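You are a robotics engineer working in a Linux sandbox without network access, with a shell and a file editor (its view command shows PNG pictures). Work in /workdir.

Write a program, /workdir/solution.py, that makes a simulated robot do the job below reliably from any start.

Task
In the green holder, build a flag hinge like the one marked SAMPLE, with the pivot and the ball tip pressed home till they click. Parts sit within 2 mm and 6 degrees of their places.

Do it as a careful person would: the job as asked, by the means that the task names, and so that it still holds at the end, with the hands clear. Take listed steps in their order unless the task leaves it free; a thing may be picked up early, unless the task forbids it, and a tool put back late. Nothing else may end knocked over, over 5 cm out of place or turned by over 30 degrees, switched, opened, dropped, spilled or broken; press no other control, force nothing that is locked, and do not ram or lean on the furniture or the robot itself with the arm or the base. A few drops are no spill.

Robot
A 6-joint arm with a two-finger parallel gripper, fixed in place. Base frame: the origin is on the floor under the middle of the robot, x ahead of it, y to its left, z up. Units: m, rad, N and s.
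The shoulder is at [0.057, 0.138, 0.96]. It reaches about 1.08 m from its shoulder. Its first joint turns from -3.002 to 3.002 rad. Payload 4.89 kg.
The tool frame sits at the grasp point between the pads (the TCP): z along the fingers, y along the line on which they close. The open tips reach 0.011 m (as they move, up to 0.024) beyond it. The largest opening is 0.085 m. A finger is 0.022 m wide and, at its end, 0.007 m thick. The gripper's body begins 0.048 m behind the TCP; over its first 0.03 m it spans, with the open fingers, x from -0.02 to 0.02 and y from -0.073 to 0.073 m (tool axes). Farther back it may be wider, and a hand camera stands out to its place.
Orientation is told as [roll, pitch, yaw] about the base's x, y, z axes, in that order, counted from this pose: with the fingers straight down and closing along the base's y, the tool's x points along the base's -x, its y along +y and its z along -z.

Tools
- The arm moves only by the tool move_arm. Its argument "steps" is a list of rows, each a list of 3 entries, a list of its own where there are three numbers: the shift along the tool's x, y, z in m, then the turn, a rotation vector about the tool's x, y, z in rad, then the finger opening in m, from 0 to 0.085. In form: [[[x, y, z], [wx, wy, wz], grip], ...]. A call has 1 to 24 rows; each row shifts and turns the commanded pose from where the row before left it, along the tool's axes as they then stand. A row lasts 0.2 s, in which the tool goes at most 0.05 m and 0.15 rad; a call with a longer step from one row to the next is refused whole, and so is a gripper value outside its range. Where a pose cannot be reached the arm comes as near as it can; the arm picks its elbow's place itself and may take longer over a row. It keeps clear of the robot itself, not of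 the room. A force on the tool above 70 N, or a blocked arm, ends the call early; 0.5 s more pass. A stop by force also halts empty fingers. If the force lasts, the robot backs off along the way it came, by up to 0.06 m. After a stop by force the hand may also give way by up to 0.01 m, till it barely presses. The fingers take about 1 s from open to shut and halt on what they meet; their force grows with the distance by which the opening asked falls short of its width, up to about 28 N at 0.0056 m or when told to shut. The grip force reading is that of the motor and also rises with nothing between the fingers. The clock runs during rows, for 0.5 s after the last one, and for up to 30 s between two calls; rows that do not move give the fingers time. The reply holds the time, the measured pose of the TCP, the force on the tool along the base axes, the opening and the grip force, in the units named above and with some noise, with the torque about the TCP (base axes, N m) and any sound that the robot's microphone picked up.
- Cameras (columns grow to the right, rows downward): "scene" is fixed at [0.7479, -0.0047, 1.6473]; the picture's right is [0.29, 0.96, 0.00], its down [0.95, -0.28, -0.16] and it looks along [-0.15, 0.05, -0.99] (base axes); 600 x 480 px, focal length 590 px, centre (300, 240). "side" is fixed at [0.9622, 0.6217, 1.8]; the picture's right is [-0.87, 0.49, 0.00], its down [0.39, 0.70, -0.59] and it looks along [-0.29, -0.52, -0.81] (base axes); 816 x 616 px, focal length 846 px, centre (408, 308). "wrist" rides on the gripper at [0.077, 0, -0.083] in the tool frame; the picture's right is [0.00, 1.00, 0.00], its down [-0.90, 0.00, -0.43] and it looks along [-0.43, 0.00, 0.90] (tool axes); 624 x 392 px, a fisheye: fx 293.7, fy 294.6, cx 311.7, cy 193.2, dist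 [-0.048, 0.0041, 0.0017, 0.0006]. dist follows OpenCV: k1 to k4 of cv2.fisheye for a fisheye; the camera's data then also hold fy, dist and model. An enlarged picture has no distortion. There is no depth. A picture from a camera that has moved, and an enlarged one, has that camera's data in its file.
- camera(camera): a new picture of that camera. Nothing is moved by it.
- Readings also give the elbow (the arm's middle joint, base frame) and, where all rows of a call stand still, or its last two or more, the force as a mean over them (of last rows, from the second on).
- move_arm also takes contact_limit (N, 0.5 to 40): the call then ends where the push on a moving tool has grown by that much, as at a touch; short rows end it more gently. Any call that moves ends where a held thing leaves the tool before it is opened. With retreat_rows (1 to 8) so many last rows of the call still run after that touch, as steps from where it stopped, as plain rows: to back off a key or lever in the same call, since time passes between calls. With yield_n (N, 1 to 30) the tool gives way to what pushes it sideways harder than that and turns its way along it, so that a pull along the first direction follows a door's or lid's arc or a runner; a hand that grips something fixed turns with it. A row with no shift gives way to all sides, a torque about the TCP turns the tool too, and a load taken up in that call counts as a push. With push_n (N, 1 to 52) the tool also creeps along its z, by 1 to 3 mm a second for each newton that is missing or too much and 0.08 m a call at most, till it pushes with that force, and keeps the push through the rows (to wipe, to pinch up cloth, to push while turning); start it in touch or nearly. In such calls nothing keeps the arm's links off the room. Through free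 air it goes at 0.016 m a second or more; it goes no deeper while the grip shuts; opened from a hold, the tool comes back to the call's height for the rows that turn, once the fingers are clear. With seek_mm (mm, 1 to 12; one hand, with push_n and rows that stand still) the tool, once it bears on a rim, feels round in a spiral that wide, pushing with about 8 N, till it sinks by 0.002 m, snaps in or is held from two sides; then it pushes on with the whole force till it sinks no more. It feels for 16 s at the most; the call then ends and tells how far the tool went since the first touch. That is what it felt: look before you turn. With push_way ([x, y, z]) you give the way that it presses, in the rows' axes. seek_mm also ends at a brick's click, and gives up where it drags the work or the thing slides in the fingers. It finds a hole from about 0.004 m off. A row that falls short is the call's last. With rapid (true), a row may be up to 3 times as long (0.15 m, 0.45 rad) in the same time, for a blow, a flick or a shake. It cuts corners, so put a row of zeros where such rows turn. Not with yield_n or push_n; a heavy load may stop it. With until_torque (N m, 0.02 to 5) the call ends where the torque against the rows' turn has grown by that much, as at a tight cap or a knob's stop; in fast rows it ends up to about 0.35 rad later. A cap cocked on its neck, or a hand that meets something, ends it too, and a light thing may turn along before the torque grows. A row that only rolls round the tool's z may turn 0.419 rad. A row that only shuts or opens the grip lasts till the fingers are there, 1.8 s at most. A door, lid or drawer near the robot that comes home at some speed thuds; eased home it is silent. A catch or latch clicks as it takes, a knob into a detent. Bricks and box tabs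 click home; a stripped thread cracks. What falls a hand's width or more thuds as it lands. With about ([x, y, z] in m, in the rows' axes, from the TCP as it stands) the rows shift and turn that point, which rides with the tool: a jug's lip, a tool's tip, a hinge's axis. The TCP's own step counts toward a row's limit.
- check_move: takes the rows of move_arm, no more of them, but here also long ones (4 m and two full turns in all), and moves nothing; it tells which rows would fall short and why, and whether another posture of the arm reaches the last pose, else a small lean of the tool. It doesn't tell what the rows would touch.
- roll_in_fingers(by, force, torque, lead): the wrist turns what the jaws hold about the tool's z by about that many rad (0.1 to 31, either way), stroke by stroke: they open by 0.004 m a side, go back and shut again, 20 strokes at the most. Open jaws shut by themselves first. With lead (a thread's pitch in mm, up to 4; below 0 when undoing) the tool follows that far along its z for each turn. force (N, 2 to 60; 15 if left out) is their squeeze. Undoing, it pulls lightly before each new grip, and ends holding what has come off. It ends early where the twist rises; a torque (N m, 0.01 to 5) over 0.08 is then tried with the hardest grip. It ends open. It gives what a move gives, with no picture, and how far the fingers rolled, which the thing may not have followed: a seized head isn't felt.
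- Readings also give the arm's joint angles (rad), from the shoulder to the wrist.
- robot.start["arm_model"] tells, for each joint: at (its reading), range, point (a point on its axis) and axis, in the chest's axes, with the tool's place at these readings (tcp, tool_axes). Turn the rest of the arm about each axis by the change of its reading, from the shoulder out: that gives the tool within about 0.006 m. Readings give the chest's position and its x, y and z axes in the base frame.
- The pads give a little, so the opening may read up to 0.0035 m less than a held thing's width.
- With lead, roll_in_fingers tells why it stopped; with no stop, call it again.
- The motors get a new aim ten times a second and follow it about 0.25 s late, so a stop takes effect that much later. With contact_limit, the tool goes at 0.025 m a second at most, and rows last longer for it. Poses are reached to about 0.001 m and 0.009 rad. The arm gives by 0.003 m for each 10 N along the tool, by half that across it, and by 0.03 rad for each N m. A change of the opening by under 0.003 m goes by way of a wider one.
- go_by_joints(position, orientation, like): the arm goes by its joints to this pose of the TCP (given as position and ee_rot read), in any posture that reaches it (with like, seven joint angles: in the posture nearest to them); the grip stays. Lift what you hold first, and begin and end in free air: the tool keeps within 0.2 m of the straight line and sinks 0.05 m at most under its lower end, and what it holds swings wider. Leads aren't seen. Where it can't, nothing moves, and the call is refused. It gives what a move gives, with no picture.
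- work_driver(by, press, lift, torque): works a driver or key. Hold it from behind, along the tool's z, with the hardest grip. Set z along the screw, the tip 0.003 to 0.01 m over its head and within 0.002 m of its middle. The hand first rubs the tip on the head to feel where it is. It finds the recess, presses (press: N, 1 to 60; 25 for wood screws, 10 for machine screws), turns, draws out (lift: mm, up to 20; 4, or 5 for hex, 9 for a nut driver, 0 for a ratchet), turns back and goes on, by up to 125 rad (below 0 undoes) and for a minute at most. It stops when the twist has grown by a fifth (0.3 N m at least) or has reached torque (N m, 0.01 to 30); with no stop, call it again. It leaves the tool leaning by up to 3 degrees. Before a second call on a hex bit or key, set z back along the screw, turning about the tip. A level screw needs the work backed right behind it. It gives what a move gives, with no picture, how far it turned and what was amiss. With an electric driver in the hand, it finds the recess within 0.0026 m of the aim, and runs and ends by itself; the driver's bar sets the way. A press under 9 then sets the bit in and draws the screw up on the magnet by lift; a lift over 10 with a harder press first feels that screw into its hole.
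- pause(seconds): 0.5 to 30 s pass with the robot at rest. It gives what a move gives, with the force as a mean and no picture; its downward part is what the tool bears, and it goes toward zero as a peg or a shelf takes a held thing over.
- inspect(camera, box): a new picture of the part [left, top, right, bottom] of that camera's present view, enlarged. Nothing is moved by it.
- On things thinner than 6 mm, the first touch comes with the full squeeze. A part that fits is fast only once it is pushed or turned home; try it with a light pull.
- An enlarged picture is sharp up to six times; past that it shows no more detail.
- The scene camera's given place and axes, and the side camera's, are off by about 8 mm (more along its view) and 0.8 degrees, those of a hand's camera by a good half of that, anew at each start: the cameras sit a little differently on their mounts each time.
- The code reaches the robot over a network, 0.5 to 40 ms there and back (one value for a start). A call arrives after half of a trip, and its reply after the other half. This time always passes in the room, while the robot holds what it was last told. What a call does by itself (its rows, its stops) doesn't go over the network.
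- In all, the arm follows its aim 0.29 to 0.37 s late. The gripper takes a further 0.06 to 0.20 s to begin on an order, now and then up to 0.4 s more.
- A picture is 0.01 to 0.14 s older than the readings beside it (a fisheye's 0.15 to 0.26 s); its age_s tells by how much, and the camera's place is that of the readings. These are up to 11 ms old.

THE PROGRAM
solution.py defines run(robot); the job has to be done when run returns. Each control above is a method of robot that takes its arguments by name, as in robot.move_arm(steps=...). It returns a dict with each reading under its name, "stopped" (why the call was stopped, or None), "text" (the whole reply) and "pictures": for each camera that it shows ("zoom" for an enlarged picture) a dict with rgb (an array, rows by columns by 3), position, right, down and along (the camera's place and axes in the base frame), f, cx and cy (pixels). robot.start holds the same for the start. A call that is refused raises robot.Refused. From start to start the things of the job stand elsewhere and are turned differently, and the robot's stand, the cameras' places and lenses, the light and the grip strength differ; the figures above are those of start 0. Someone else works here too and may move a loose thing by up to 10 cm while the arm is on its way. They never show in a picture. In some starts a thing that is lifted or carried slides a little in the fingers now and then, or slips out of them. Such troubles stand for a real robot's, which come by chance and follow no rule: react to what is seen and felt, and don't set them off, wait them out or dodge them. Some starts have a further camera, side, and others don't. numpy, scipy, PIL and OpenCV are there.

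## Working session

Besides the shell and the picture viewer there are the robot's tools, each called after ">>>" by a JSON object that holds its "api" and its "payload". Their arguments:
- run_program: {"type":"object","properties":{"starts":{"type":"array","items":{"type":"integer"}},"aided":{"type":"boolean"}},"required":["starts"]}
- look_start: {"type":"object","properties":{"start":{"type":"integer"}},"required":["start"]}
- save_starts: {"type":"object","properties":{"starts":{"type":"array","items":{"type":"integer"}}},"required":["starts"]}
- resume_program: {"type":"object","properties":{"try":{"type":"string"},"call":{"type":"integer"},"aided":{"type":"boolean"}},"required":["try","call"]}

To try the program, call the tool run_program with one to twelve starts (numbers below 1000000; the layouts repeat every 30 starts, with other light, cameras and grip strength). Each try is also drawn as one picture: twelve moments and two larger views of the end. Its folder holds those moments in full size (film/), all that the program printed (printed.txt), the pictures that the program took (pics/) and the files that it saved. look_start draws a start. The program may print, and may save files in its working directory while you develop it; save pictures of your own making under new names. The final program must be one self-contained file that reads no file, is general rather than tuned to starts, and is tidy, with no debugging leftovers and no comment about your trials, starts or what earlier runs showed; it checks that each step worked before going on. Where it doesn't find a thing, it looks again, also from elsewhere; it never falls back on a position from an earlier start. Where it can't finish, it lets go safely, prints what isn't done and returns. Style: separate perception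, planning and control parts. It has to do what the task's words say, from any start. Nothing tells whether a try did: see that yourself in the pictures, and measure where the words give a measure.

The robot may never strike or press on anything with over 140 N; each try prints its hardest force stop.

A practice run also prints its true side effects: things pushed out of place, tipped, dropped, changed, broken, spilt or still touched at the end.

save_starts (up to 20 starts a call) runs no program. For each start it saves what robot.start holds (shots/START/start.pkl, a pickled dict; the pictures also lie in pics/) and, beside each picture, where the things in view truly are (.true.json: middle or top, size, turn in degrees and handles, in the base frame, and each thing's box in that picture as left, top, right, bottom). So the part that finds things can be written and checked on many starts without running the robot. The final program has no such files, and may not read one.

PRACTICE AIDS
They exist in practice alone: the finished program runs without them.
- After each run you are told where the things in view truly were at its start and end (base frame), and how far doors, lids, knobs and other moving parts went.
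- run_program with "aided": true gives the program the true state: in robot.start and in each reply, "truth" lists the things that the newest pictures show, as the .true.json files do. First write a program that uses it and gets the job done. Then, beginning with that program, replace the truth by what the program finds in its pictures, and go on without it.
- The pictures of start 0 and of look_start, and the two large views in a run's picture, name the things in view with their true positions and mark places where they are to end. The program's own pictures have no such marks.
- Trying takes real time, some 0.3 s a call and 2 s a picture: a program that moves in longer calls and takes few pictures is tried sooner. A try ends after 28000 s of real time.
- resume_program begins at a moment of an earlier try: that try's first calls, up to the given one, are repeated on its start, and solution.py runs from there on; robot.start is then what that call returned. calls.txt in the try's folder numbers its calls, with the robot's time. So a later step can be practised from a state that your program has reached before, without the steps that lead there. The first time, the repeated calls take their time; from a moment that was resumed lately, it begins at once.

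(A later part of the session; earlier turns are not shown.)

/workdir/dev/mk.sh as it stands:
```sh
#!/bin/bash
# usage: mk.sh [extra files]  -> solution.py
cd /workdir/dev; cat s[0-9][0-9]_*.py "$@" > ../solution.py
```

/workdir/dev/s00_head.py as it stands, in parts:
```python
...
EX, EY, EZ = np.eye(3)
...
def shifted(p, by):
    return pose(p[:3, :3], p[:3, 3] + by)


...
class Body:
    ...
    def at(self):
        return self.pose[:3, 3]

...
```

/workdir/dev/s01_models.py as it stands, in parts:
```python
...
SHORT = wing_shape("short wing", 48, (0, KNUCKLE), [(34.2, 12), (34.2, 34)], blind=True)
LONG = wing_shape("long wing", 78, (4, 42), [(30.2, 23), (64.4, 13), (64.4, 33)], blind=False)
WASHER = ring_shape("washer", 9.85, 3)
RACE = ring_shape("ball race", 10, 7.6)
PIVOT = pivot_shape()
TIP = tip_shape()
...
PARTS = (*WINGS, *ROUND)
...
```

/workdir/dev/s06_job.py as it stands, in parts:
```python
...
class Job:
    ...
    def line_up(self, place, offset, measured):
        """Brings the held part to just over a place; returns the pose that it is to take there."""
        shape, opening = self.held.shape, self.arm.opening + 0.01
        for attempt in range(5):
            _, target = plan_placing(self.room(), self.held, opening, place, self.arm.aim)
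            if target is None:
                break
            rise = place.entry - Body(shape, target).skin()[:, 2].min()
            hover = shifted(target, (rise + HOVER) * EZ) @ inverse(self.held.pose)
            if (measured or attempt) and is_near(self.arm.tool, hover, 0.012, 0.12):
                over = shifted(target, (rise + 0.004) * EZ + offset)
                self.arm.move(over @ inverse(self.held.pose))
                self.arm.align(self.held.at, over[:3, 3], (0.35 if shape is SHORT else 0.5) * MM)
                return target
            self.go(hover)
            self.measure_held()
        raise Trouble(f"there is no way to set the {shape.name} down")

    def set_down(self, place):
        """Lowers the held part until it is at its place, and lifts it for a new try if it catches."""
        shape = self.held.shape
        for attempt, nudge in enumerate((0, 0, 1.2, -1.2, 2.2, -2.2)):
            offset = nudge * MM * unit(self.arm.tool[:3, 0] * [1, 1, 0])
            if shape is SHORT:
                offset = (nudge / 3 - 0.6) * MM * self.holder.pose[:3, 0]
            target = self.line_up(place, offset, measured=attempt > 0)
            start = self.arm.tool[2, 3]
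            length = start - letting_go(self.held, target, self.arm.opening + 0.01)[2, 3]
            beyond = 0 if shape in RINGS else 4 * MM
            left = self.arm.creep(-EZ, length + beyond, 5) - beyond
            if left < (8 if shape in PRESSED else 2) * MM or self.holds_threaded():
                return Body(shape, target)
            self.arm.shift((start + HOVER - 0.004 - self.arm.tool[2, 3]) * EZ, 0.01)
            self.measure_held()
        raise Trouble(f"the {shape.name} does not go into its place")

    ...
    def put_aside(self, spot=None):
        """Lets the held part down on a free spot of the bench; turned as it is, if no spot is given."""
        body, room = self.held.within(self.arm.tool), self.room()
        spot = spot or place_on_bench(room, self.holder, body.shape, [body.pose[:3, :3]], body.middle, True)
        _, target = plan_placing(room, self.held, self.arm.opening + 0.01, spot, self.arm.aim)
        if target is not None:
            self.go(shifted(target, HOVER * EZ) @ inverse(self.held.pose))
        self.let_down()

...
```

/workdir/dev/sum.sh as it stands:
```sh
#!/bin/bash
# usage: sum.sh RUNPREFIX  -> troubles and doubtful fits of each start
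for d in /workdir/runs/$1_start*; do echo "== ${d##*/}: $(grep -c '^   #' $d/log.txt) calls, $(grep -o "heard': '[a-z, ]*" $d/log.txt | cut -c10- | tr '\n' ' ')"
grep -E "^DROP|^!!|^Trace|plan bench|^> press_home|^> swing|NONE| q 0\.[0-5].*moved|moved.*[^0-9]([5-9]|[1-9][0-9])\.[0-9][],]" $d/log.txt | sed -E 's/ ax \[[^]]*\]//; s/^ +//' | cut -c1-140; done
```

View /workdir/pics/a.png

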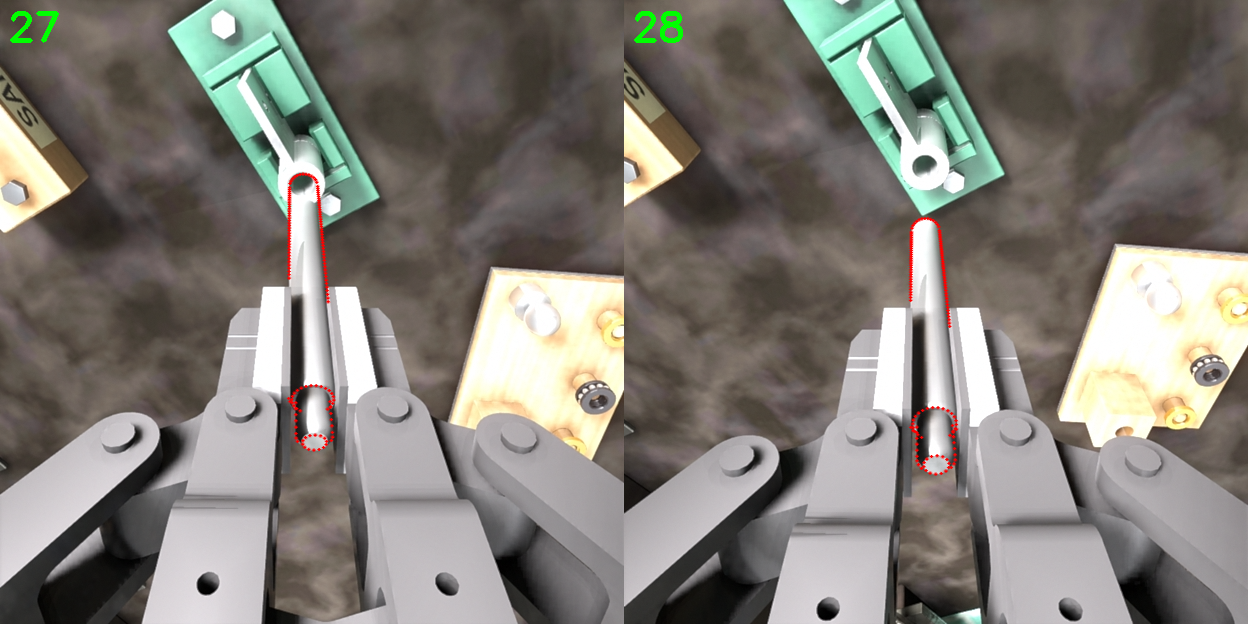

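```bash
cd /workdir/dev; mkdir -p bak41; cp s0*.py bak41/; cat s04_plan.py
```

```text
# ======================================================================================
# Planning: what the arm reaches, what the hand keeps clear of, grasps and paths
# ======================================================================================

SHOULDER = np.array([0.06, 0.0, 0.96])
UPPER_ARM, FOREARM, SIDE_STEP, WRIST_LINK, TOOL_LENGTH = 0.425, 0.392, 0.134, 0.1, 0.242
JOINT_RADIUS = 0.068    # of a ball round each of the wrist's joints
ROLL_LIMIT = 2.95
HOVER = 0.032           # how far over its place a carried part is looked at
CARRY_HEIGHT = 0.055    # a part that is carried so high clears the wings wherever they stand
LEANS = (0, -0.15, 0.15, -0.3, 0.3, -0.45, 0.45)    # of the hand, where it cannot be upright
FINGERS_DOWN = np.diag([-1.0, 1.0, -1.0])


class Posture:
    """The arm, elbow up, with its TCP at a point and its fingers along a direction."""

    def __init__(self, point, direction):
        self.point, self.direction = point, direction
        wrist = point - TOOL_LENGTH * direction - SHOULDER
        swing = heading(wrist) - np.arcsin(SIDE_STEP / max(np.hypot(*wrist[:2]), SIDE_STEP))
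        out, side = level(swing), level(swing + np.pi / 2)
        self.link = unit(np.cross(direction, side))
        forearm_end = wrist - WRIST_LINK * self.link - SIDE_STEP * side
        span = np.linalg.norm(forearm_end)
        self.slack = UPPER_ARM + FOREARM - span
        self.joints = SHOULDER + np.array([wrist, wrist - WRIST_LINK * self.link, forearm_end])
        bend = np.arccos(np.clip((span ** 2 + FOREARM ** 2 - UPPER_ARM ** 2) / (2 * span * FOREARM), -1, 1))
        forearm_pitch = np.arctan2(forearm_end @ out, forearm_end[2]) + bend
        wrist_bend = forearm_pitch - np.arctan2(-self.link[2], self.link @ out)
        self.sideways = direction @ side
        toward_forearm = 0.78 if wrist_bend > 0.6 else 0.5      # any more, and the hand would meet it
        self.reachable = (self.slack > 0.008 and span > 0.3 and -1.0 < wrist_bend < 3.3
                          and -toward_forearm < self.sideways < 0.92)

    def roll_of(self, tool):
        """The last joint's angle for a tool pose."""
        return float(np.arctan2(np.cross(-self.link, tool[:3, 0]) @ self.direction, -self.link @ tool[:3, 0]))

    def tool_at(self, roll):
        return pose(frame(self.direction, -self.link) @ turn(roll * EZ), self.point)


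def posture(tool):
    return Posture(tool[:3, 3], tool[:3, 2])


def roll(tool):
    return posture(tool).roll_of(tool)


def reachable(tool):
    return posture(tool).reachable and abs(roll(tool)) < ROLL_LIMIT


def drawn_in(tool):
    """The tool pose, shifted toward the robot as far as the reach calls for."""
    inward = -unit(tool[:3, 3] * [1, 1, 0])
    poses = [shifted(tool, step * 0.01 * inward) for step in range(24)]
    return next(filter(reachable, poses), tool)


def aimed(point, yaw, lean=0.0):
    """The tool at a point, fingers down, turned by yaw and then leant about its closing line."""
    return pose(turn(yaw * EZ) @ FINGERS_DOWN @ turn(lean * EY), point)


def sweep(start, end, stride=0.04, swing=0.13):
    """Poses on a straight way from start to end that keeps the last joint within its range."""
    rolls = roll(start), roll(end)
    angle = abs(rolls[1] - rolls[0]) + angle_between(start[:3, 2], end[:3, 2])
    count = max(1, int(np.ceil(max(gap(start, end)[0] / stride, angle / swing))))
    while True:
        poses = [start]
        for share in np.arange(1, count + 1) / count:
            direction, point = ((1 - share) * start[:3, 2:] + share * end[:3, 2:]).T
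            poses.append(Posture(point, unit(direction)).tool_at(np.dot(rolls, [1 - share, share])))
        if count > 200 or max(gap(a, b)[1] for a, b in itertools.pairwise(poses)) <= swing:
            return poses[1:]
        count += 1 + count // 5


class Room:
    """The bench top and the things on it, as far as they are in the way."""

    def __init__(self, height, bodies):
        self.height = height
        self.points = np.concatenate([np.zeros((0, 3)), *(body.skin() for body in bodies)])

    def clearance(self, body, above=-np.inf):
        """How far a body is from the things, counting only their parts above a height."""
        near = np.linalg.norm(self.points - body.middle, axis=1) < body.radius + 0.03
        near &= self.points[:, 2] > above
        return float(body.distance(self.points[near]).min(initial=0.03))

    def top(self, point, radius=0.018, below=np.inf):
        """The height of what stands close round a point."""
        near = (np.linalg.norm((self.points - point)[:, :2], axis=1) < radius) & (self.points[:, 2] < below)
        return float(self.points[near, 2].max(initial=self.height))

    def floor(self, point):
        """The height of the bench, or of a board, under a point."""
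        return self.top(point, 5 * MM, self.height + (BOARD_TOP + 4) * MM)

    def is_clear(self, body, margin):
        return body.skin()[:, 2].min() > self.height + margin and self.clearance(body) > margin

    def admits(self, tool, opening, margin, held=None):
        """Whether the arm reaches the pose with the hand, the wrist and what is held all clear."""
        if not reachable(tool):
            return False
        joints = posture(tool).joints
        if joints[:, 2].min() < self.height + JOINT_RADIUS + 0.02:
            return False
        if np.linalg.norm(self.points[:, None] - joints, axis=2).min(initial=1) < JOINT_RADIUS + 0.01:
            return False
        return all(self.is_clear(body, margin) for body in carried(tool, opening, held))


def carried(tool, opening, held):
    """The hand at a tool pose, and what it holds."""
    return [hand(tool, opening)] + ([held.within(tool)] if held else [])


def lowest(tool, opening, held=None):
    """The height of the lowest point of the hand and of what it holds."""
    return min(body.skin()[:, 2].min() for body in carried(tool, opening, held))


def way_over(room, start, end, opening, held, height):
    """Legs (lists of poses) from start up to a height above the bench, across, and down to end."""
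    def corners(tool):
        rise = max(room.height + height - lowest(tool, opening, held), 0)
        high = shifted(tool, rise * EZ)
        while rise > 0 and not reachable(shifted(tool, rise * EZ)):
            rise -= 0.01
        return [tool, shifted(tool, max(rise, 0) * EZ), drawn_in(high)]

    legs = itertools.pairwise(corners(start) + corners(end)[::-1])
    return [sweep(a, b) for a, b in legs if max(gap(a, b)) > 1e-4]


def way_along(room, start, end, opening, held):
    """Legs from start to end that lift a part no higher than the things on its way call for."""
    def needed(tool):
        least = room.height + CARRY_HEIGHT - lowest(tool, opening, held)
        for rise in least + np.arange(16) * 0.01:
            if room.admits(shifted(tool, rise * EZ), opening, 0.02, held):
                return rise
        return least

    line = [start, *sweep(start, end, 0.025)]
    heights = np.array([tool[2, 3] + needed(tool) for tool in line])
    heights[[0, -1]] = np.maximum(heights[[0, -1]], (start[2, 3], end[2, 3]))
    rows = np.arange(len(line))
    ramps = (heights - 0.028 * np.abs(rows[:, None] - rows)).max(axis=1)
    line = [shifted(tool, (z - tool[2, 3]) * EZ) for tool, z in zip(line, ramps)]
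    return [sweep(start, line[0], 0.02), line[1:], sweep(line[-1], end, 0.02)]


def plan_way(room, start, end, opening, held=None):
    """The legs of a free way from start to end."""
    @functools.cache
    def way(height):
        if height is None:
            return way_along(room, start, end, opening, held)
        return way_over(room, start, end, opening, held, height)

    heights = [0] * (gap(start, end)[0] < 0.12) + [None] * bool(held) + [0.13, 0.2, 0.27]
    for margin, height in itertools.product((0.015, 0.004), heights):
        rows = itertools.pairwise([start, *itertools.chain(*way(height))])
        if all(room.admits(p, opening, min(margin, 0.3 * min(gap(p, start)[0], gap(p, end)[0])), held)
               for a, b in rows for p in sweep(a, b, 0.015) if gap(p, start)[0] > 0.01):
            return way(height)
    raise NoWay("no free way for the arm")


def viewpoint(target, yaw, lean, distance, aside=0.0):
    """The tool pose from which the camera sees a target above the fingers, aside of the middle."""
    tool = aimed(target, yaw, lean)
    return shifted(tool, -tool[:3, :3] @ carry(NOMINAL_MOUNT, distance * unit([aside, -0.08, 1])))


def plan_view(room, target, yaw, distance, lean=0.0, aside=0.0, floor=0.0):
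    """A free viewpoint as near to the wished one as can be, with the hand floor above the bench."""
    options = itertools.product(LEANS, (0, 0.4, -0.4, 0.8, -0.8), (0, 0.04, 0.08))
    for more_lean, more_yaw, farther in sorted(options, key=lambda o: 2 * abs(o[0]) + abs(o[1]) + 8 * o[2]):
        tool = viewpoint(target, yaw + more_yaw, lean + more_lean, distance + farther, aside)
        if (posture(tool).slack > 0.025 and lowest(tool, WIDEST) > room.height + floor
                and room.admits(tool, WIDEST, 0.015)):
            return tool
    raise NoWay("no free place to look from")


# How far above a standing part's lower end the finger tips come, mm.
PINCH_HEIGHT = {SHORT: 22, LONG: 20, PIVOT: 66, WASHER: -5, RACE: -3.5, TIP: 2.5}
# How far from a lying part's lower end the lowest corner of the pads comes, mm.
CORNER_HEIGHT = {SHORT: 41, LONG: 41, PIVOT: 68, WASHER: 2, RACE: 6, TIP: 11}

# Where the finger tips take the long wing's leaf to turn it, in the wing's frame, mm.
LEAF_GRIP = np.array([60, 0, 30])


class Grasp:
    """The tool's pose in a part's frame, the part's width there, and what it costs to use.

    In a snug grasp the fingers, opened no more than they must, go on until they touch.
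    In a rough one the part may turn as the fingers shut on it.
    """

    def __init__(self, tool, width, cost, snug=False, rough=False):
        self.tool, self.width, self.cost, self.snug, self.rough = tool, width, cost, snug, rough
        self.opening = width + (5 if snug else 12) * MM


def thickness(shape):
    return (10 if shape is PIVOT else 20) * MM


def stands(part):
    return tilt(part.pose) < 0.6


def pinches(room, part, leans=LEANS):
    """Grasps across a standing part's axis that keep the finger tips above what it stands on."""
    width, wish = thickness(part.shape), PINCH_HEIGHT[part.shape] * MM
    depth = max(wish, room.floor(part.at) + MM - part.at[2])
    if part.shape in WINGS:
        yaws = [(side + off, 0.5 * abs(off)) for side in (0, np.pi) for off in (0, -0.25, 0.25, -0.45, 0.45)]
    else:
        yaws = [(yaw, 0.0) for yaw in np.arange(24) * np.pi / 12]
    for (yaw, cost), lean in itertools.product(yaws, leans):
        low_side = -np.sign(lean) * PAD * MM
        rotation = aimed((0, 0, 0), yaw, lean)[:3, :3]
        aside = abs(lean) * low_side
        rise = abs(np.sin(lean)) * abs(low_side - aside)
        tool = pose(rotation, (depth + rise) * EZ - rotation @ [aside, 0, finger_reach(width)])
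        yield Grasp(tool, width, cost + 2 * abs(lean), snug=depth > wish + 2 * MM)


def laying_pinches(room, part):
    """Slanted grasps on a wing that stands on its head, with which the hand can lay it down."""
    righted = part.turned(np.pi * EX, part.shape.bounds[0])
    for grasp in pinches(room, righted, (-0.78, 0.78, -0.55, 0.55)):
        yield Grasp(inverse(part.pose) @ righted.pose @ grasp.tool, grasp.width, grasp.cost, rough=True)


def side_pinches(room, part, leans, heights):
    """Grasps across a lying part's axis, with the hand leant toward the end that belongs on top.

    The fingers go as far past the axis as the bench, the boards and the part's own leaf allow.
    """
    width = thickness(part.shape)
    rolls = np.arange(-16, 17) * 0.05 if part.shape in WINGS else (0, -0.2, 0.2, -0.45, 0.45)
    for roll_, lean, height, side in itertools.product(rolls, leans, np.array(heights) * MM, (1, -1)):
        out = level(heading(part.pose[2, :3]) + roll_)
        rotation = frame(-np.cos(lean) * out - np.sin(lean) * EZ, side * EZ)
        corner = rotation @ [side * np.sign(lean) * PAD * MM, 0, finger_reach(width)]
        for depth in np.array([9, 7, 5.5, 4.5, 4, 3.5, 3, 2.5, 2]) * MM:
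            tool = pose(rotation, height * EZ - depth * out - corner)
            grasp = Grasp(tool, width, 8 * MM / depth, snug=True)
            shut, opened = hand(tool, width + 2 * MM), hand(part.pose @ tool, grasp.opening)
            if part.shape.distance(shut.skin()).min() > 0 and room.is_clear(opened, 0):
                yield grasp
                break


def raising_grasps(room, part):
    """Grasps on a lying part that leave the hand above the bench once the part is stood up."""
    leans = (0.25, 0.35, 0.45) if part.shape in WINGS else (0.6, 0.72, 0.84)
    return list(side_pinches(room, part, leans, [CORNER_HEIGHT[part.shape]]))


def clasps(part):
    """Grasps on the two ends of a lying wing's knuckle."""
    for roll_, side in itertools.product((0, -0.3, 0.3), (1, -1)):
        out = level(heading(part.pose[2, :3]) + roll_)
        rotation = frame(-out, side * np.cross(out, EZ))
        tool = pose(rotation, KNUCKLE / 2 * MM * EZ + (finger_reach(KNUCKLE * MM) - 5 * MM) * out)
        yield Grasp(tool, KNUCKLE * MM, abs(roll_))


def grabs(room, part):
    """Rough grasps from above across whatever comes between the fingers, for a part in any pose.

    It is best if the pads meet the part right opposite each other, well up from their tips,
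    and close to its middle.
    """
    skin, back = part.skin(), inverse(part.pose)
    heights = room.floor(part.middle) + np.array([1, 11.5, 20, 28, 38, 50]) * MM
    heights = heights[heights < skin[:, 2].max() - 1.5 * MM]
    for yaw, lean, z in itertools.product(np.arange(24) * np.pi / 12, (0, -0.25, 0.25, -0.5, 0.5), heights):
        axes = aimed((0, 0, 0), yaw, lean)[:3, :3]
        points = (skin - part.middle) @ axes
        for x in np.arange(points[:, 0].min() + 5 * MM, points[:, 0].max() - 4 * MM, 4 * MM):
            tips = (z + abs(np.sin(lean)) * PAD * MM - part.middle[2] - x * axes[2, 0]) / axes[2, 2]
            inside = points[(np.abs(points[:, 0] - x) < PAD * MM) & (points[:, 2] < tips)]
            width = np.ptp(inside[:, 1]) if len(inside) > 5 else 0
            if not 3 * MM < width < WIDEST - 12 * MM:
                continue
            left = inside[inside[:, 1] < inside[:, 1].min() + 0.7 * MM]
            right = inside[inside[:, 1] > inside[:, 1].max() - 0.7 * MM]
            skew = np.linalg.norm((left[:, None] - right)[..., ::2], axis=2).min() / width
            bite = tips - max(left[:, 2].min(), right[:, 2].min())
            at = part.middle + axes @ [x, inside[:, 1].min() + width / 2, tips - finger_reach(width)]
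            lever = np.hypot(*(at - part.middle)[:2])
            cost = 4 * skew + 2 * max(0, 1 - bite / (4 * MM)) + 40 * lever + abs(lean)
            yield Grasp(back @ pose(axes, at), width, cost, snug=True, rough=True)


def standoff(part, grasp, clear):
    """The grasp's tool pose, drawn back until the hand is clear above the part."""
    tool = part.pose @ grasp.tool
    back = (part.skin()[:, 2].max() + clear - lowest(tool, grasp.opening)) / -tool[2, 2]
    while back > 0 and not reachable(shifted(tool, -back * tool[:3, 2])):
        back -= 0.01
    return shifted(tool, -back * tool[:3, 2])


def poised(point, opening):
    """The tool pose with the finger tips at a point, as upright as the reach allows."""
    tools = [aimed(point, heading(point), -0.03 * step) @ pose(None, -finger_reach(opening) * EZ)
             for step in range(8)]
    return next(filter(reachable, tools), tools[0])


def ease(room, tool, opening, back, above):
    """The cost of coming to a tool pose from one that is shifted by back; infinite if it cannot be."""
    way = [shifted(tool, share * back) for share in (0, 0.3, 0.6, 1)]
    if not all(room.admits(p, opening, 0) for p in way):
        return np.inf
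    clearance = min(room.clearance(hand(p, opening), above) for p in way)
    return (1.2 * max(0, 1 - clearance / (7 * MM)) + 0.6 * max(0, 1 - posture(way[-1]).slack / 0.04)
            + 0.3 * max(0, abs(roll(tool)) - 2.4) + max(0, abs(posture(tool).sideways) - 0.6))


class Place:
    """Poses, each with a cost, at which a part may be set down, and the height where it enters."""

    def __init__(self, poses, entry):
        self.poses, self.entry = poses, entry


def seat_of(holder, shape, height):
    return Body(shape, holder.pose @ pose(turn(np.pi * EZ * (shape is LONG)), height * MM * EZ))


def place_in_hinge(seat, floor):
    """The place of a part whose seat lies over the holder's floor at the given height."""
    yaws = [0] if seat.shape in WINGS else np.arange(24) * np.pi / 12
    entry = {SHORT: HOLDER_WALL, PIVOT: KNUCKLE}.get(seat.shape, BORE_FLOOR + PIVOT_LENGTH)
    return Place([(0.0, seat.pose @ pose(turn(yaw * EZ))) for yaw in yaws], floor + entry * MM)


def place_on_bench(room, holder, shape, rotations, near, anyhow=False):
    """Free spots on the bench between the holder and the robot, for a part turned in one of some ways.

    Unless it may lie anyhow, a lying part is to lie so that it is easy to stand up from there.
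    """
    def is_handy(tool, opening):
        arm = posture(tool)
        return (arm.reachable and arm.slack > 0.04 and abs(arm.sideways) < 0.65 and abs(roll(tool)) < 2.7
                and room.clearance(hand(tool, opening)) > 0.01)

    stances = [rested(shape, rotation) for rotation in rotations]
    along, inward = holder.pose[:3, 0], -holder.pose[:3, 1] * np.sign(holder.pose[:3, 1] @ holder.at)
    spots, poses = [], []
    for x, y in itertools.product(np.arange(-8, 10) * 0.04, (0.02, 0.06, 0.1, 0.14)):
        at = np.array([*(holder.at + x * along + y * inward)[:2], room.height])
        free = np.linalg.norm((room.points - at)[:, :2], axis=1).min() - stances[0].radius
        if free > 0.012:
            spots.append((15 * max(0, 0.05 - free) + 2 * np.linalg.norm((at - near)[:2]), at))
    spots = sorted(spots, key=lambda spot: spot[0])[:14]
    for stance in stances:
        raising = [] if anyhow or stands(stance) else raising_grasps(Room(0.0, []), stance)
        raising = [grasp for grasp in raising if grasp.tool[2, 0] > 0][::2]     # with the camera on top
        for (cost, at), yaw in itertools.product(spots, np.arange(24) * np.pi / 12):
            target = pose(turn(yaw * EZ), at) @ stance.pose
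            if not raising or any(is_handy(target @ grasp.tool, grasp.opening) for grasp in raising):
                poses.append((cost, target))
    return Place(poses, room.height)


def letting_go(held, target, opening):
    """The tool pose at which a part is let go. It slides the last bit if the fingers stick out."""
    tool, foot = target @ inverse(held.pose), Body(held.shape, target).skin()[:, 2].min()
    return shifted(tool, max(0, foot + 1.5 * MM - lowest(tool, opening)) * EZ)


def cheapest(options, more_cost, enough):
    """The (cost, item) with the lowest sum of its given cost and a further, dearly computed one.

    The search ends early when enough items have proved possible.
    """
    found = [(np.inf, None)]
    for cost, item in sorted(options, key=lambda option: option[0]):
        if cost >= found[0][0] or len(found) > enough:
            break
        cost += more_cost(item)
        if np.isfinite(cost):
            found = sorted([*found, (cost, item)], key=lambda option: option[0])
    return found[0]


def plan_placing(room, held, opening, place, near):
    """The cheapest (cost, pose of the part) for setting the held part down at a place."""
    def lowering(target):
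        rise = place.entry - Body(held.shape, target).skin()[:, 2].min() + HOVER
        return ease(room, letting_go(held, target, opening), opening, rise * EZ, room.height + 0.012)

    options = [(cost + 0.08 * abs(roll(tool) - roll(near)), target) for cost, target in place.poses
               for tool in [target @ inverse(held.pose)] if reachable(tool)]
    return cheapest(options, lowering, 5)


def plan_grasp(room, part, grasps, place, start):
    """The cheapest grasp with which the part can be both picked up and set down at a place."""
    def handling(grasp):
        tool = part.pose @ grasp.tool
        cost = ease(room, tool, grasp.opening, -0.06 * tool[:3, 2], part.skin()[:, 2].min() + MM)
        if np.isfinite(cost):
            held = Body(part.shape, inverse(grasp.tool))
            cost += plan_placing(room, held, grasp.width + 12 * MM, place, tool)[0]
        return cost

    options = [(grasp.cost + 0.08 * abs(roll(tool) - roll(start)), grasp) for grasp in grasps
               for tool in [part.pose @ grasp.tool]
               if reachable(tool) and reachable(shifted(tool, 0.05 * EZ))]
    return cheapest(options, handling, 12)[1]


def plan_handling(room, holder, part, goal, start):
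    """A grasp and a place for a part: the goal if that can be, else a spot from which it can."""
    def on_bench(rotations, anyhow=False):
        return place_on_bench(room, holder, part.shape, rotations, part.middle, anyhow)

    def options():
        if stands(part):
            yield list(pinches(room, part)), goal
            yield list(pinches(room, part)), on_bench([np.eye(3)])
        elif part.shape is SHORT and tilt(part.pose) > np.pi - 0.6:
            yield list(laying_pinches(room, part)), on_bench([turn(-np.pi / 2 * EY)], anyhow=True)
        else:
            grasps = raising_grasps(room, part)
            yield grasps, on_bench([np.eye(3)]) if part.shape in WINGS else goal
            length = part.shape.skin[:, 2].max() / MM
            grasps += side_pinches(room, part, (0, -0.3, 0.3), length * np.array([0.5, 0.3, 0.7]))
            grasps += clasps(part) if part.shape in WINGS else []
            lying = [body.pose[:3, :3] for body in resting(part.shape) if abs(body.pose[2, 2]) < 0.3][::2]
            yield grasps, on_bench(lying or [np.eye(3)])
        yield list(grabs(room, part)), on_bench([part.pose[:3, :3]], anyhow=True)

    for grasps, place in options():
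        grasp = plan_grasp(room, part, grasps, place, start)
        if grasp:
            return grasp, place
    raise NoWay(f"there is no way to take hold of the {part.shape.name}")
```

```bash
cd /workdir/dev; cat s05_arm.py; sed -n 1,40p s00_head.py
```

```text
# ======================================================================================
# Control: the arm and the gripper
# ======================================================================================

CREEP = 0.45 * MM       # how far a pushing tool goes through free air, for each row and newton
SCATTER = 0.45 * MM     # how far from its aim the tool comes to rest
GIVE = 0.3 * MM         # how far the arm gives for each newton along the tool
TOUCH = 5               # a force on the tool that neither a part's weight nor noise explains, N


class Arm:
    """Moves the tool by poses in the base frame, and keeps the newest readings.

    Rows count from the pose that the motors were last told, the aim, and every move ends a
    little off it by chance. So the aim is tracked apart from the measured pose of the tool.
    """

    def __init__(self, robot):
        self.robot = robot
        self.heard = ""
        self._read(robot.start)
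        self.aim, self.aim_variance = self.tool, SCATTER ** 2
        self.order = min(self.opening, WIDEST)      # the opening that the fingers are told

    def _read(self, reply):
        rotation = Rotation.from_euler("xyz", reply["ee_rot"]).as_matrix() @ FINGERS_DOWN
        self.tool = pose(rotation, reply["position"])
        self.opening = reply["gripper_width"]
        self.force = np.array(reply.get("mean force", reply["force"]))
        short = [f"out of reach in {why}" for key, why in reply.items() if key.startswith("out of reach")]
        self.stopped = reply["stopped"] or "".join(short)

    def call(self, control, **arguments):
        """Calls one of the robot's controls, and notes what was heard meanwhile."""
        try:
            reply = getattr(self.robot, control)(**arguments)
        except self.robot.Refused as refusal:
            raise Trouble(f"the robot refused a call: {refusal}") from refusal
        self.heard += str(reply.get("heard") or "")
        return reply

    def _track_aim(self, told, pushed):
        """Updates the aim after a call that was to end at the pose told."""
        distance, angle = gap(self.aim, told)
        miss = self.tool[:3, 3] - told[:3, 3]
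        twist = gap(self.tool, told)[1]
        share = 1 if twist > 0.025 else 0.3 if angle > 0.004 else 0
        rotation = between(told, self.tool, share)[:3, :3]
        if self.stopped or pushed:
            self.aim, self.aim_variance = pose(rotation, self.tool[:3, 3] - GIVE * self.force), (2 * MM) ** 2
            return
        surprise = max(0, np.linalg.norm(miss) - 1.5 * MM)
        variance = self.aim_variance + (0.2 * MM + 0.006 * distance) ** 2 + surprise ** 2
        share = variance / (variance + SCATTER ** 2) if distance > MM else 0
        self.aim, self.aim_variance = pose(rotation, told[:3, 3] + share * miss), (1 - share) * variance

    def follow(self, poses, rest=0, **options):
        """Runs through the poses, a row each, then stands for some rows. False if stopped."""
        poses = [self.aim, *poses]
        poses += poses[-1:] * rest
        steps = [inverse(a) @ b for a, b in itertools.pairwise(poses)]
        rows = [[s[:3, 3].tolist(), turn_vector(s[:3, :3]).tolist(), self.order] for s in steps]
        for first in range(0, len(rows), 24):
            self._read(self.call("move_arm", steps=rows[first:first + 24], **options))
            if self.stopped or first + 24 >= len(rows):
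                self._track_aim(poses[min(first + 24, len(rows))], "push_n" in options)
                return not self.stopped

    def travel(self, legs):
        """Runs through legs in free air, with a row of rest at each corner."""
        if not self.follow([p for leg in legs for p in leg + leg[-1:]], rest=2):
            raise Trouble(f"the arm was stopped on its way: {self.stopped}")

    def move(self, goal, stride=0.04):
        self.travel([sweep(self.aim, goal, stride)])

    def shift(self, by, stride=0.02):
        self.move(shifted(self.aim, by), stride)

    def rise(self, by):
        """Goes up by a height, and toward the robot as far as the reach calls for."""
        if by > 0:
            self.move(drawn_in(shifted(self.aim, by * EZ)), 0.02)

    @property
    def holds_something(self):
        return self.order == 0 and self.opening > 1.5 * MM

    def align(self, point, goal, tolerance):
        """Steps up and down until a point in the tool frame stands plumb over the goal."""
        for attempt in range(16):
            if np.linalg.norm(self.force) > TOUCH:
                raise Trouble("the hand touches something where it should be free")
            if np.linalg.norm((goal - carry(self.tool, point))[:2]) < tolerance * (1 + attempt / 12):
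                break
            expected = self.aim[:3, 3] + self.tool[:3, :3] @ point
            self.shift(goal - expected + (1 - attempt % 2) * 2 * MM * EZ)

    def push(self, way, force, rows):
        """Creeps along a direction, which keeps the tool's place sideways, and pushes with a force."""
        if not self.follow([], rest=rows, push_n=force, push_way=(way @ self.aim[:3, :3]).tolist()):
            raise Trouble(f"the arm was stopped while pushing: {self.stopped}")

    def creep(self, way, length, force):
        """Creeps on by a length or until it gets no further; returns what is left of the length."""
        end, left, before = self.tool[:3, 3] @ way + length, length, np.inf
        while left > 0.7 * MM and before - left > 0.4 * MM:
            gentle = force if left > 6 * MM else min(force, 2.5)
            self.push(way, gentle, int(np.clip((left - 2 * MM) / (CREEP * gentle), 2, 20)))
            before, left = left, end - self.tool[:3, 3] @ way
        return left

    @property
    def clicks(self):
        """How many snap joints have been heard to take, less those heard to come apart."""
        return self.heard.count("snap") + self.heard.count("click") - self.heard.count("pop")

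    def grip(self, opening):
        self.order = float(np.clip(opening, 0, WIDEST))
        self.follow([], rest=4)
"""Builds a flag hinge in the green holder.

From the bottom up the hinge is: short wing, pivot (pressed home), washer, ball race, washer,
long wing (its leaf opposite the short one) and ball tip (pressed home).

The file has five parts: geometry and part models, perception, planning, control, and the job.
Lengths are in metres; a pose is a 4 x 4 matrix in the robot's base frame.
"""
import contextlib
import functools
import itertools

import cv2
import numpy as np
from scipy import ndimage
from scipy.optimize import least_squares
from scipy.spatial.transform import Rotation

MM = 1e-3
EX, EY, EZ = np.eye(3)


class Trouble(Exception):
    """A step did not work out; the caller may look again and retry."""


class NoWay(Trouble):
    """A move could not be planned; nothing has moved."""


# ======================================================================================
# Geometry and part models
# ======================================================================================

def unit(v):
    v = np.asarray(v, float)
    return v / np.maximum(np.linalg.norm(v, axis=-1, keepdims=True), 1e-12)


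def turn(vector):
```

```bash
cd /workdir/dev; python - <<'E'
import re
p=open('s04_plan.py').read()
p=p.replace("HOVER = 0.032           # how far over its place a carried part is looked at\n","")
p=p.replace("""CORNER_HEIGHT = {SHORT: 41, LONG: 41, PIVOT: 68, WASHER: 2, RACE: 6, TIP: 11}
""","""CORNER_HEIGHT = {SHORT: 41, LONG: 41, PIVOT: 68, WASHER: 2, RACE: 6, TIP: 11}
# How far over its place a carried part is looked at. The pivot's end has to show clear of the knuckle.
HOVER = {shape: 0.046 if shape is PIVOT else 0.032 for shape in PARTS}
""")
p=p.replace(".min() + HOVER\n",".min() + HOVER[held.shape]\n")
open('s04_plan.py','w').write(p)
j=open('s06_job.py').read()
j=j.replace("(rise + HOVER) * EZ","(rise + HOVER[shape]) * EZ").replace("(start + HOVER - 0.004","(start + HOVER[shape] - 0.004").replace("shifted(target, HOVER * EZ)","shifted(target, HOVER[body.shape] * EZ)")
open('s06_job.py','w').write(j)
E
grep -n "HOVER" s0*.py; grep -n "^PARTS\b" s0*.py; ./mk.sh; python tidy.py; ./mk.sh x_dev.py
```

```text
s04_plan.py:200:HOVER = {shape: 0.046 if shape is PIVOT else 0.032 for shape in PARTS}
s04_plan.py:410:        rise = place.entry - Body(held.shape, target).skin()[:, 2].min() + HOVER[held.shape]
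s06_job.py:346:            hover = shifted(target, (rise + HOVER[shape]) * EZ) @ inverse(self.held.pose)
s06_job.py:370:            self.arm.shift((start + HOVER[shape] - 0.004 - self.arm.tool[2, 3]) * EZ, 0.01)
s06_job.py:432:            self.go(shifted(target, HOVER[body.shape] * EZ) @ inverse(self.held.pose))
s01_models.py:101:PARTS = (*WINGS, *ROUND)
lines 2229 long [] trailing []
unused []
attrs never read []
suspicious ['print(f"Mishap: {trouble}.")', 'print(f"The hand could not be drawn back: {trouble}.")', 'print("The hinge is built.")', 'print(f"Not done: fitting the {\', \'.join(left)}." if left else "Not done: truing up the long wing.")']
```

>>> {"api": "run_program", "payload": {"starts": [1919,2011,2023,2033,2034]}}

```text
start 1919: the program ran to its end; ended at 435 s after 249 calls; force stops 0; side effects: none; picture: runs/041_start1919/film.png
truly, at the start (base frame, m): short hinge wing middle [0.854, -0.16, 0.773], turned -44.0 degrees; brass washer middle [0.757, 0.236, 0.771], turned -125.0 degrees; black ball race middle [0.731, 0.199, 0.774], turned -125.0 degrees; brass washer middle [0.705, 0.161, 0.771], turned -125.0 degrees; long hinge wing middle [0.676, -0.152, 0.772], turned 40.0 degrees; stepped pivot middle [0.791, 0.2, 0.812], turned -125.0 degrees; ball tip middle [0.741, 0.122, 0.775], turned -23.0 degrees
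truly, at the end (base frame, m): short hinge wing middle [0.81, -0.034, 0.781], turned -91.0 degrees; brass washer middle [0.81, -0.015, 0.816], turned -150.0 degrees; black ball race middle [0.81, -0.015, 0.811], turned 180.0 degrees; brass washer middle [0.81, -0.015, 0.805], turned -159.0 degrees; long hinge wing middle [0.811, 0.019, 0.84], turned 89.0 degrees; stepped pivot middle [0.81, -0.015, 0.823], turned -135.0 degrees; ball tip middle [0.81, -0.015, 0.88], turned -32.0 degrees; parts board middle [0.749, 0.186, 0.772], turned -125.0 degrees; parts board middle [0.77, -0.205, 0.768], turned -90.0 degrees; raking hook middle [1.19, 0.129, 0.937], turned -87.0 degrees
The hinge is built.

start 2011: the program ran to its end; ended at 403 s after 232 calls; force stops 0; side effects: none; picture: runs/041_start2011/film.png
truly, at the start (base frame, m): short hinge wing middle [0.866, -0.048, 0.778], turned 12.0 degrees; brass washer middle [0.797, 0.2, 0.771], turned -123.0 degrees; black ball race middle [0.772, 0.162, 0.774], turned -123.0 degrees; brass washer middle [0.746, 0.123, 0.771], turned -123.0 degrees; long hinge wing middle [0.924, -0.278, 0.772], turned -166.0 degrees; stepped pivot middle [0.832, 0.164, 0.812], turned -123.0 degrees; ball tip middle [0.796, 0.11, 0.775], turned -123.0 degrees; parts board middle [0.79, 0.149, 0.772], turned -123.0 degrees; parts board middle [0.87, -0.155, 0.768], turned -90.0 degrees
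truly, at the end (base frame, m): short hinge wing middle [0.91, 0.016, 0.781], turned -90.0 degrees; brass washer middle [0.91, 0.035, 0.805], turned -141.0 degrees; black ball race middle [0.91, 0.035, 0.811], turned -122.0 degrees; brass washer middle [0.91, 0.035, 0.816], turned -122.0 degrees; long hinge wing middle [0.91, 0.069, 0.84], turned 90.0 degrees; stepped pivot middle [0.91, 0.035, 0.823], turned -131.0 degrees; ball tip middle [0.91, 0.035, 0.88], turned -123.0 degrees; parts board middle [0.79, 0.149, 0.772], turned -123.0 degrees; parts board middle [0.87, -0.155, 0.768], turned -90.0 degrees; raking hook middle [1.29, 0.179, 0.937], turned -87.0 degrees
truly, parts that move: hinge's free leaf turns from 178 (shut) to 0 (open) degrees: -0 at the start, -0 to -0 on the way, -0 at the end
The hinge is built.

start 2023: the program ran to its end; ended at 405 s after 230 calls; force stops 0; side effects: none; picture: runs/041_start2023/film.png
truly, at the start (base frame, m): short hinge wing middle [0.823, -0.071, 0.783], turned 66.0 degrees; brass washer middle [0.798, 0.265, 0.771], turned -88.0 degrees; black ball race middle [0.799, 0.219, 0.774], turned -88.0 degrees; brass washer middle [0.801, 0.173, 0.771], turned -88.0 degrees; long hinge wing middle [0.962, -0.125, 0.772], turned 84.0 degrees; stepped pivot middle [0.847, 0.256, 0.812], turned -88.0 degrees; ball tip middle [0.849, 0.191, 0.775], turned -88.0 degrees; parts board middle [0.821, 0.22, 0.772], turned -88.0 degrees
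truly, at the end (base frame, m): short hinge wing middle [0.96, 0.066, 0.781], turned -90.0 degrees; brass washer middle [0.96, 0.085, 0.816], turned -109.0 degrees; black ball race middle [0.96, 0.085, 0.811], turned -122.0 degrees; brass washer middle [0.96, 0.085, 0.805], turned -60.0 degrees; long hinge wing middle [0.96, 0.119, 0.84], turned 90.0 degrees; stepped pivot middle [0.96, 0.085, 0.823], turned -120.0 degrees; ball tip middle [0.96, 0.085, 0.88], turned -108.0 degrees; parts board middle [0.821, 0.22, 0.772], turned -88.0 degrees; parts board middle [0.848, -0.039, 0.768], turned -97.0 degrees; raking hook middle [1.34, 0.229, 0.937], turned -87.0 degrees
truly, parts that move: press ram slides from 0 (shut) to 86 (open) mm: -0 at the start, -0 to -0 on the way, -0 at the end; hinge's free leaf turns from 178 (shut) to 0 (open) degrees: -0 at the start, -0 to -0 on the way, -0 at the end
The hinge is built.

start 2033: the program ran to its end; ended at 406 s after 231 calls; force stops 0; side effects: none; picture: runs/041_start2033/film.png
truly, at the start (base frame, m): short hinge wing middle [0.764, -0.206, 0.773], turned 68.0 degrees; brass washer middle [0.903, 0.164, 0.771], turned -109.0 degrees; black ball race middle [0.889, 0.12, 0.774], turned -109.0 degrees; brass washer middle [0.874, 0.076, 0.771], turned -109.0 degrees; long hinge wing middle [0.943, -0.288, 0.772], turned 73.0 degrees; stepped pivot middle [0.946, 0.138, 0.812], turned -109.0 degrees; ball tip middle [0.943, 0.104, 0.775], turned 1.0 degrees
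truly, at the end (base frame, m): short hinge wing middle [0.91, -0.084, 0.781], turned -90.0 degrees; brass washer middle [0.91, -0.065, 0.816], turned -114.0 degrees; black ball race middle [0.91, -0.065, 0.811], turned -117.0 degrees; brass washer middle [0.91, -0.066, 0.805], turned -114.0 degrees; long hinge wing middle [0.91, -0.031, 0.84], turned 90.0 degrees; stepped pivot middle [0.91, -0.065, 0.823], turned -120.0 degrees; ball tip middle [0.91, -0.065, 0.88], turned -18.0 degrees; parts board middle [0.909, 0.113, 0.772], turned -109.0 degrees; parts board middle [0.87, -0.255, 0.768], turned -90.0 degrees; raking hook middle [1.29, 0.079, 0.937], turned -87.0 degrees
truly, parts that move: press ram slides from 0 (shut) to 86 (open) mm: -0 at the start, -0 to -0 on the way, -0 at the end; hinge's free leaf turns from 178 (shut) to 0 (open) degrees: -0 at the start, -0 to -0 on the way, -0 at the end
The hinge is built.

start 2034: the program ran to its end; ended at 415 s after 229 calls; force stops 0; side effects: none; picture: runs/041_start2034/film.png
truly, at the start (base frame, m): short hinge wing middle [0.895, -0.344, 0.773], turned -162.0 degrees; brass washer middle [0.796, 0.219, 0.771], turned -119.0 degrees; black ball race middle [0.774, 0.178, 0.774], turned -119.0 degrees; brass washer middle [0.751, 0.138, 0.771], turned -119.0 degrees; long hinge wing middle [0.941, -0.216, 0.772], turned -114.0 degrees; stepped pivot middle [0.833, 0.185, 0.812], turned -119.0 degrees; ball tip middle [0.802, 0.128, 0.775], turned -119.0 degrees
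truly, at the end (base frame, m): short hinge wing middle [0.91, -0.034, 0.781], turned -90.0 degrees; brass washer middle [0.91, -0.015, 0.805], turned -135.0 degrees; black ball race middle [0.91, -0.015, 0.811], turned -148.0 degrees; brass washer middle [0.91, -0.016, 0.816], turned -134.0 degrees; long hinge wing middle [0.91, 0.019, 0.84], turned 90.0 degrees; stepped pivot middle [0.91, -0.015, 0.823], turned -126.0 degrees; ball tip middle [0.91, -0.015, 0.88], turned -127.0 degrees; parts board middle [0.793, 0.168, 0.772], turned -119.0 degrees; parts board middle [0.87, -0.205, 0.768], turned -90.0 degrees; raking hook middle [1.29, 0.129, 0.937], turned -87.0 degrees
truly, parts that move: press ram slides from 0 (shut) to 86 (open) mm: -0 at the start, -0 to -0 on the way, -0 at the end; hinge's free leaf turns from 178 (shut) to 0 (open) degrees: -0 at the start, -0 to -0 on the way, -0 at the end; hinge's free leaf turns from 178 (shut) to 0 (open) degrees: -0 at the start, -0 to -0 on the way, -0 at the end; hinge's free leaf turns from 178 (shut) to 0 (open) degrees: -0 at the start, -0 to -0 on the way, -0 at the end
The hinge is built.
```

```bash
cd /workdir; dev/sum.sh 041; grep -H "find_held.*pivot" runs/041_*/log.txt | cut -c1-200
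```

```text
== 041_start1919: 249 calls, snap snap 
find_held [19]  short wing [810.4, -14.7, 805.8] yaw -87.3 q 0.58 moved [-0.4, -0.2, 0.1] 3deg
find_again [22]  pivot [793.3, 205.6, 757.9] yaw -125.4 q 0.68 moved [4.4, 6.8, -1.6] 4deg
find_again [34] NONE ball tip [738.0, 120.6, 759.7] yaw -134.1 q 0.11 moved [-3.3, -1.8, -0.6] 0deg
!! the ball tip is not where it was
find_again [45]  ball tip [757.1, 186.6, 760.4] yaw -125.5 q 0.57 moved [-0.0, -0.0, 0.1] 0deg
find_held [60]  long wing [810.2, -15.6, 907.2] yaw 90.4 q 0.56 moved [-0.0, -0.6, 0.2] 1deg
== 041_start2011: 232 calls, snap snap 
find_again [31]  washer [747.0, 123.7, 766.3] yaw -120.4 q 1.00 moved [0.7, 0.5, -5.3] 3deg
== 041_start2023: 230 calls, snap snap 
== 041_start2033: 231 calls, snap snap 
== 041_start2034: 229 calls, snap snap 
runs/041_start1919/log.txt:      find_held [25]  pivot [808.6, -16.6, 851.1] ax [-0.0, 0.019, 1.0] yaw -135.0 q 0.61 moved [-0.6, -1.7, 0.3] 1deg
runs/041_start2011/log.txt:      find_held [22]  pivot [910.0, 34.8, 850.8] ax [0.009, 0.004, 1.0] yaw -134.9 q 0.88 moved [-0.8, -1.1, 0.4] 1deg
runs/041_start2023/log.txt:      find_held [22]  pivot [958.9, 83.6, 849.7] ax [0.016, 0.003, 1.0] yaw -119.7 q 0.76 moved [-1.4, -0.3, -0.3] 1deg
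runs/041_start2033/log.txt:      find_held [22]  pivot [910.1, -68.3, 851.0] ax [0.008, 0.02, 1.0] yaw -119.8 q 0.79 moved [-1.2, -1.2, -0.2] 1deg
runs/041_start2034/log.txt:      find_held [22]  pivot [909.4, -14.9, 843.7] ax [0.011, -0.017, 1.0] yaw -135.2 q 0.78 moved [-0.1, -0.9, -4.3] 1deg
```

```bash
cd /workdir/dev; ./mk.sh; python tidy.py; cp ../solution.py final_042.py; mkdir -p bak42; cp s0*.py bak42/; grep -nE "open\(|pickle|truth|note\(" ../solution.py; md5sum ../solution.py
```

```text
lines 2229 long [] trailing []
unused []
attrs never read []
suspicious ['print(f"Mishap: {trouble}.")', 'print(f"The hand could not be drawn back: {trouble}.")', 'print("The hinge is built.")', 'print(f"Not done: fitting the {\', \'.join(left)}." if left else "Not done: truing up the long wing.")']
1cc91f1827a5b0f4ba74d904bbc4ef5d  ../solution.py
```

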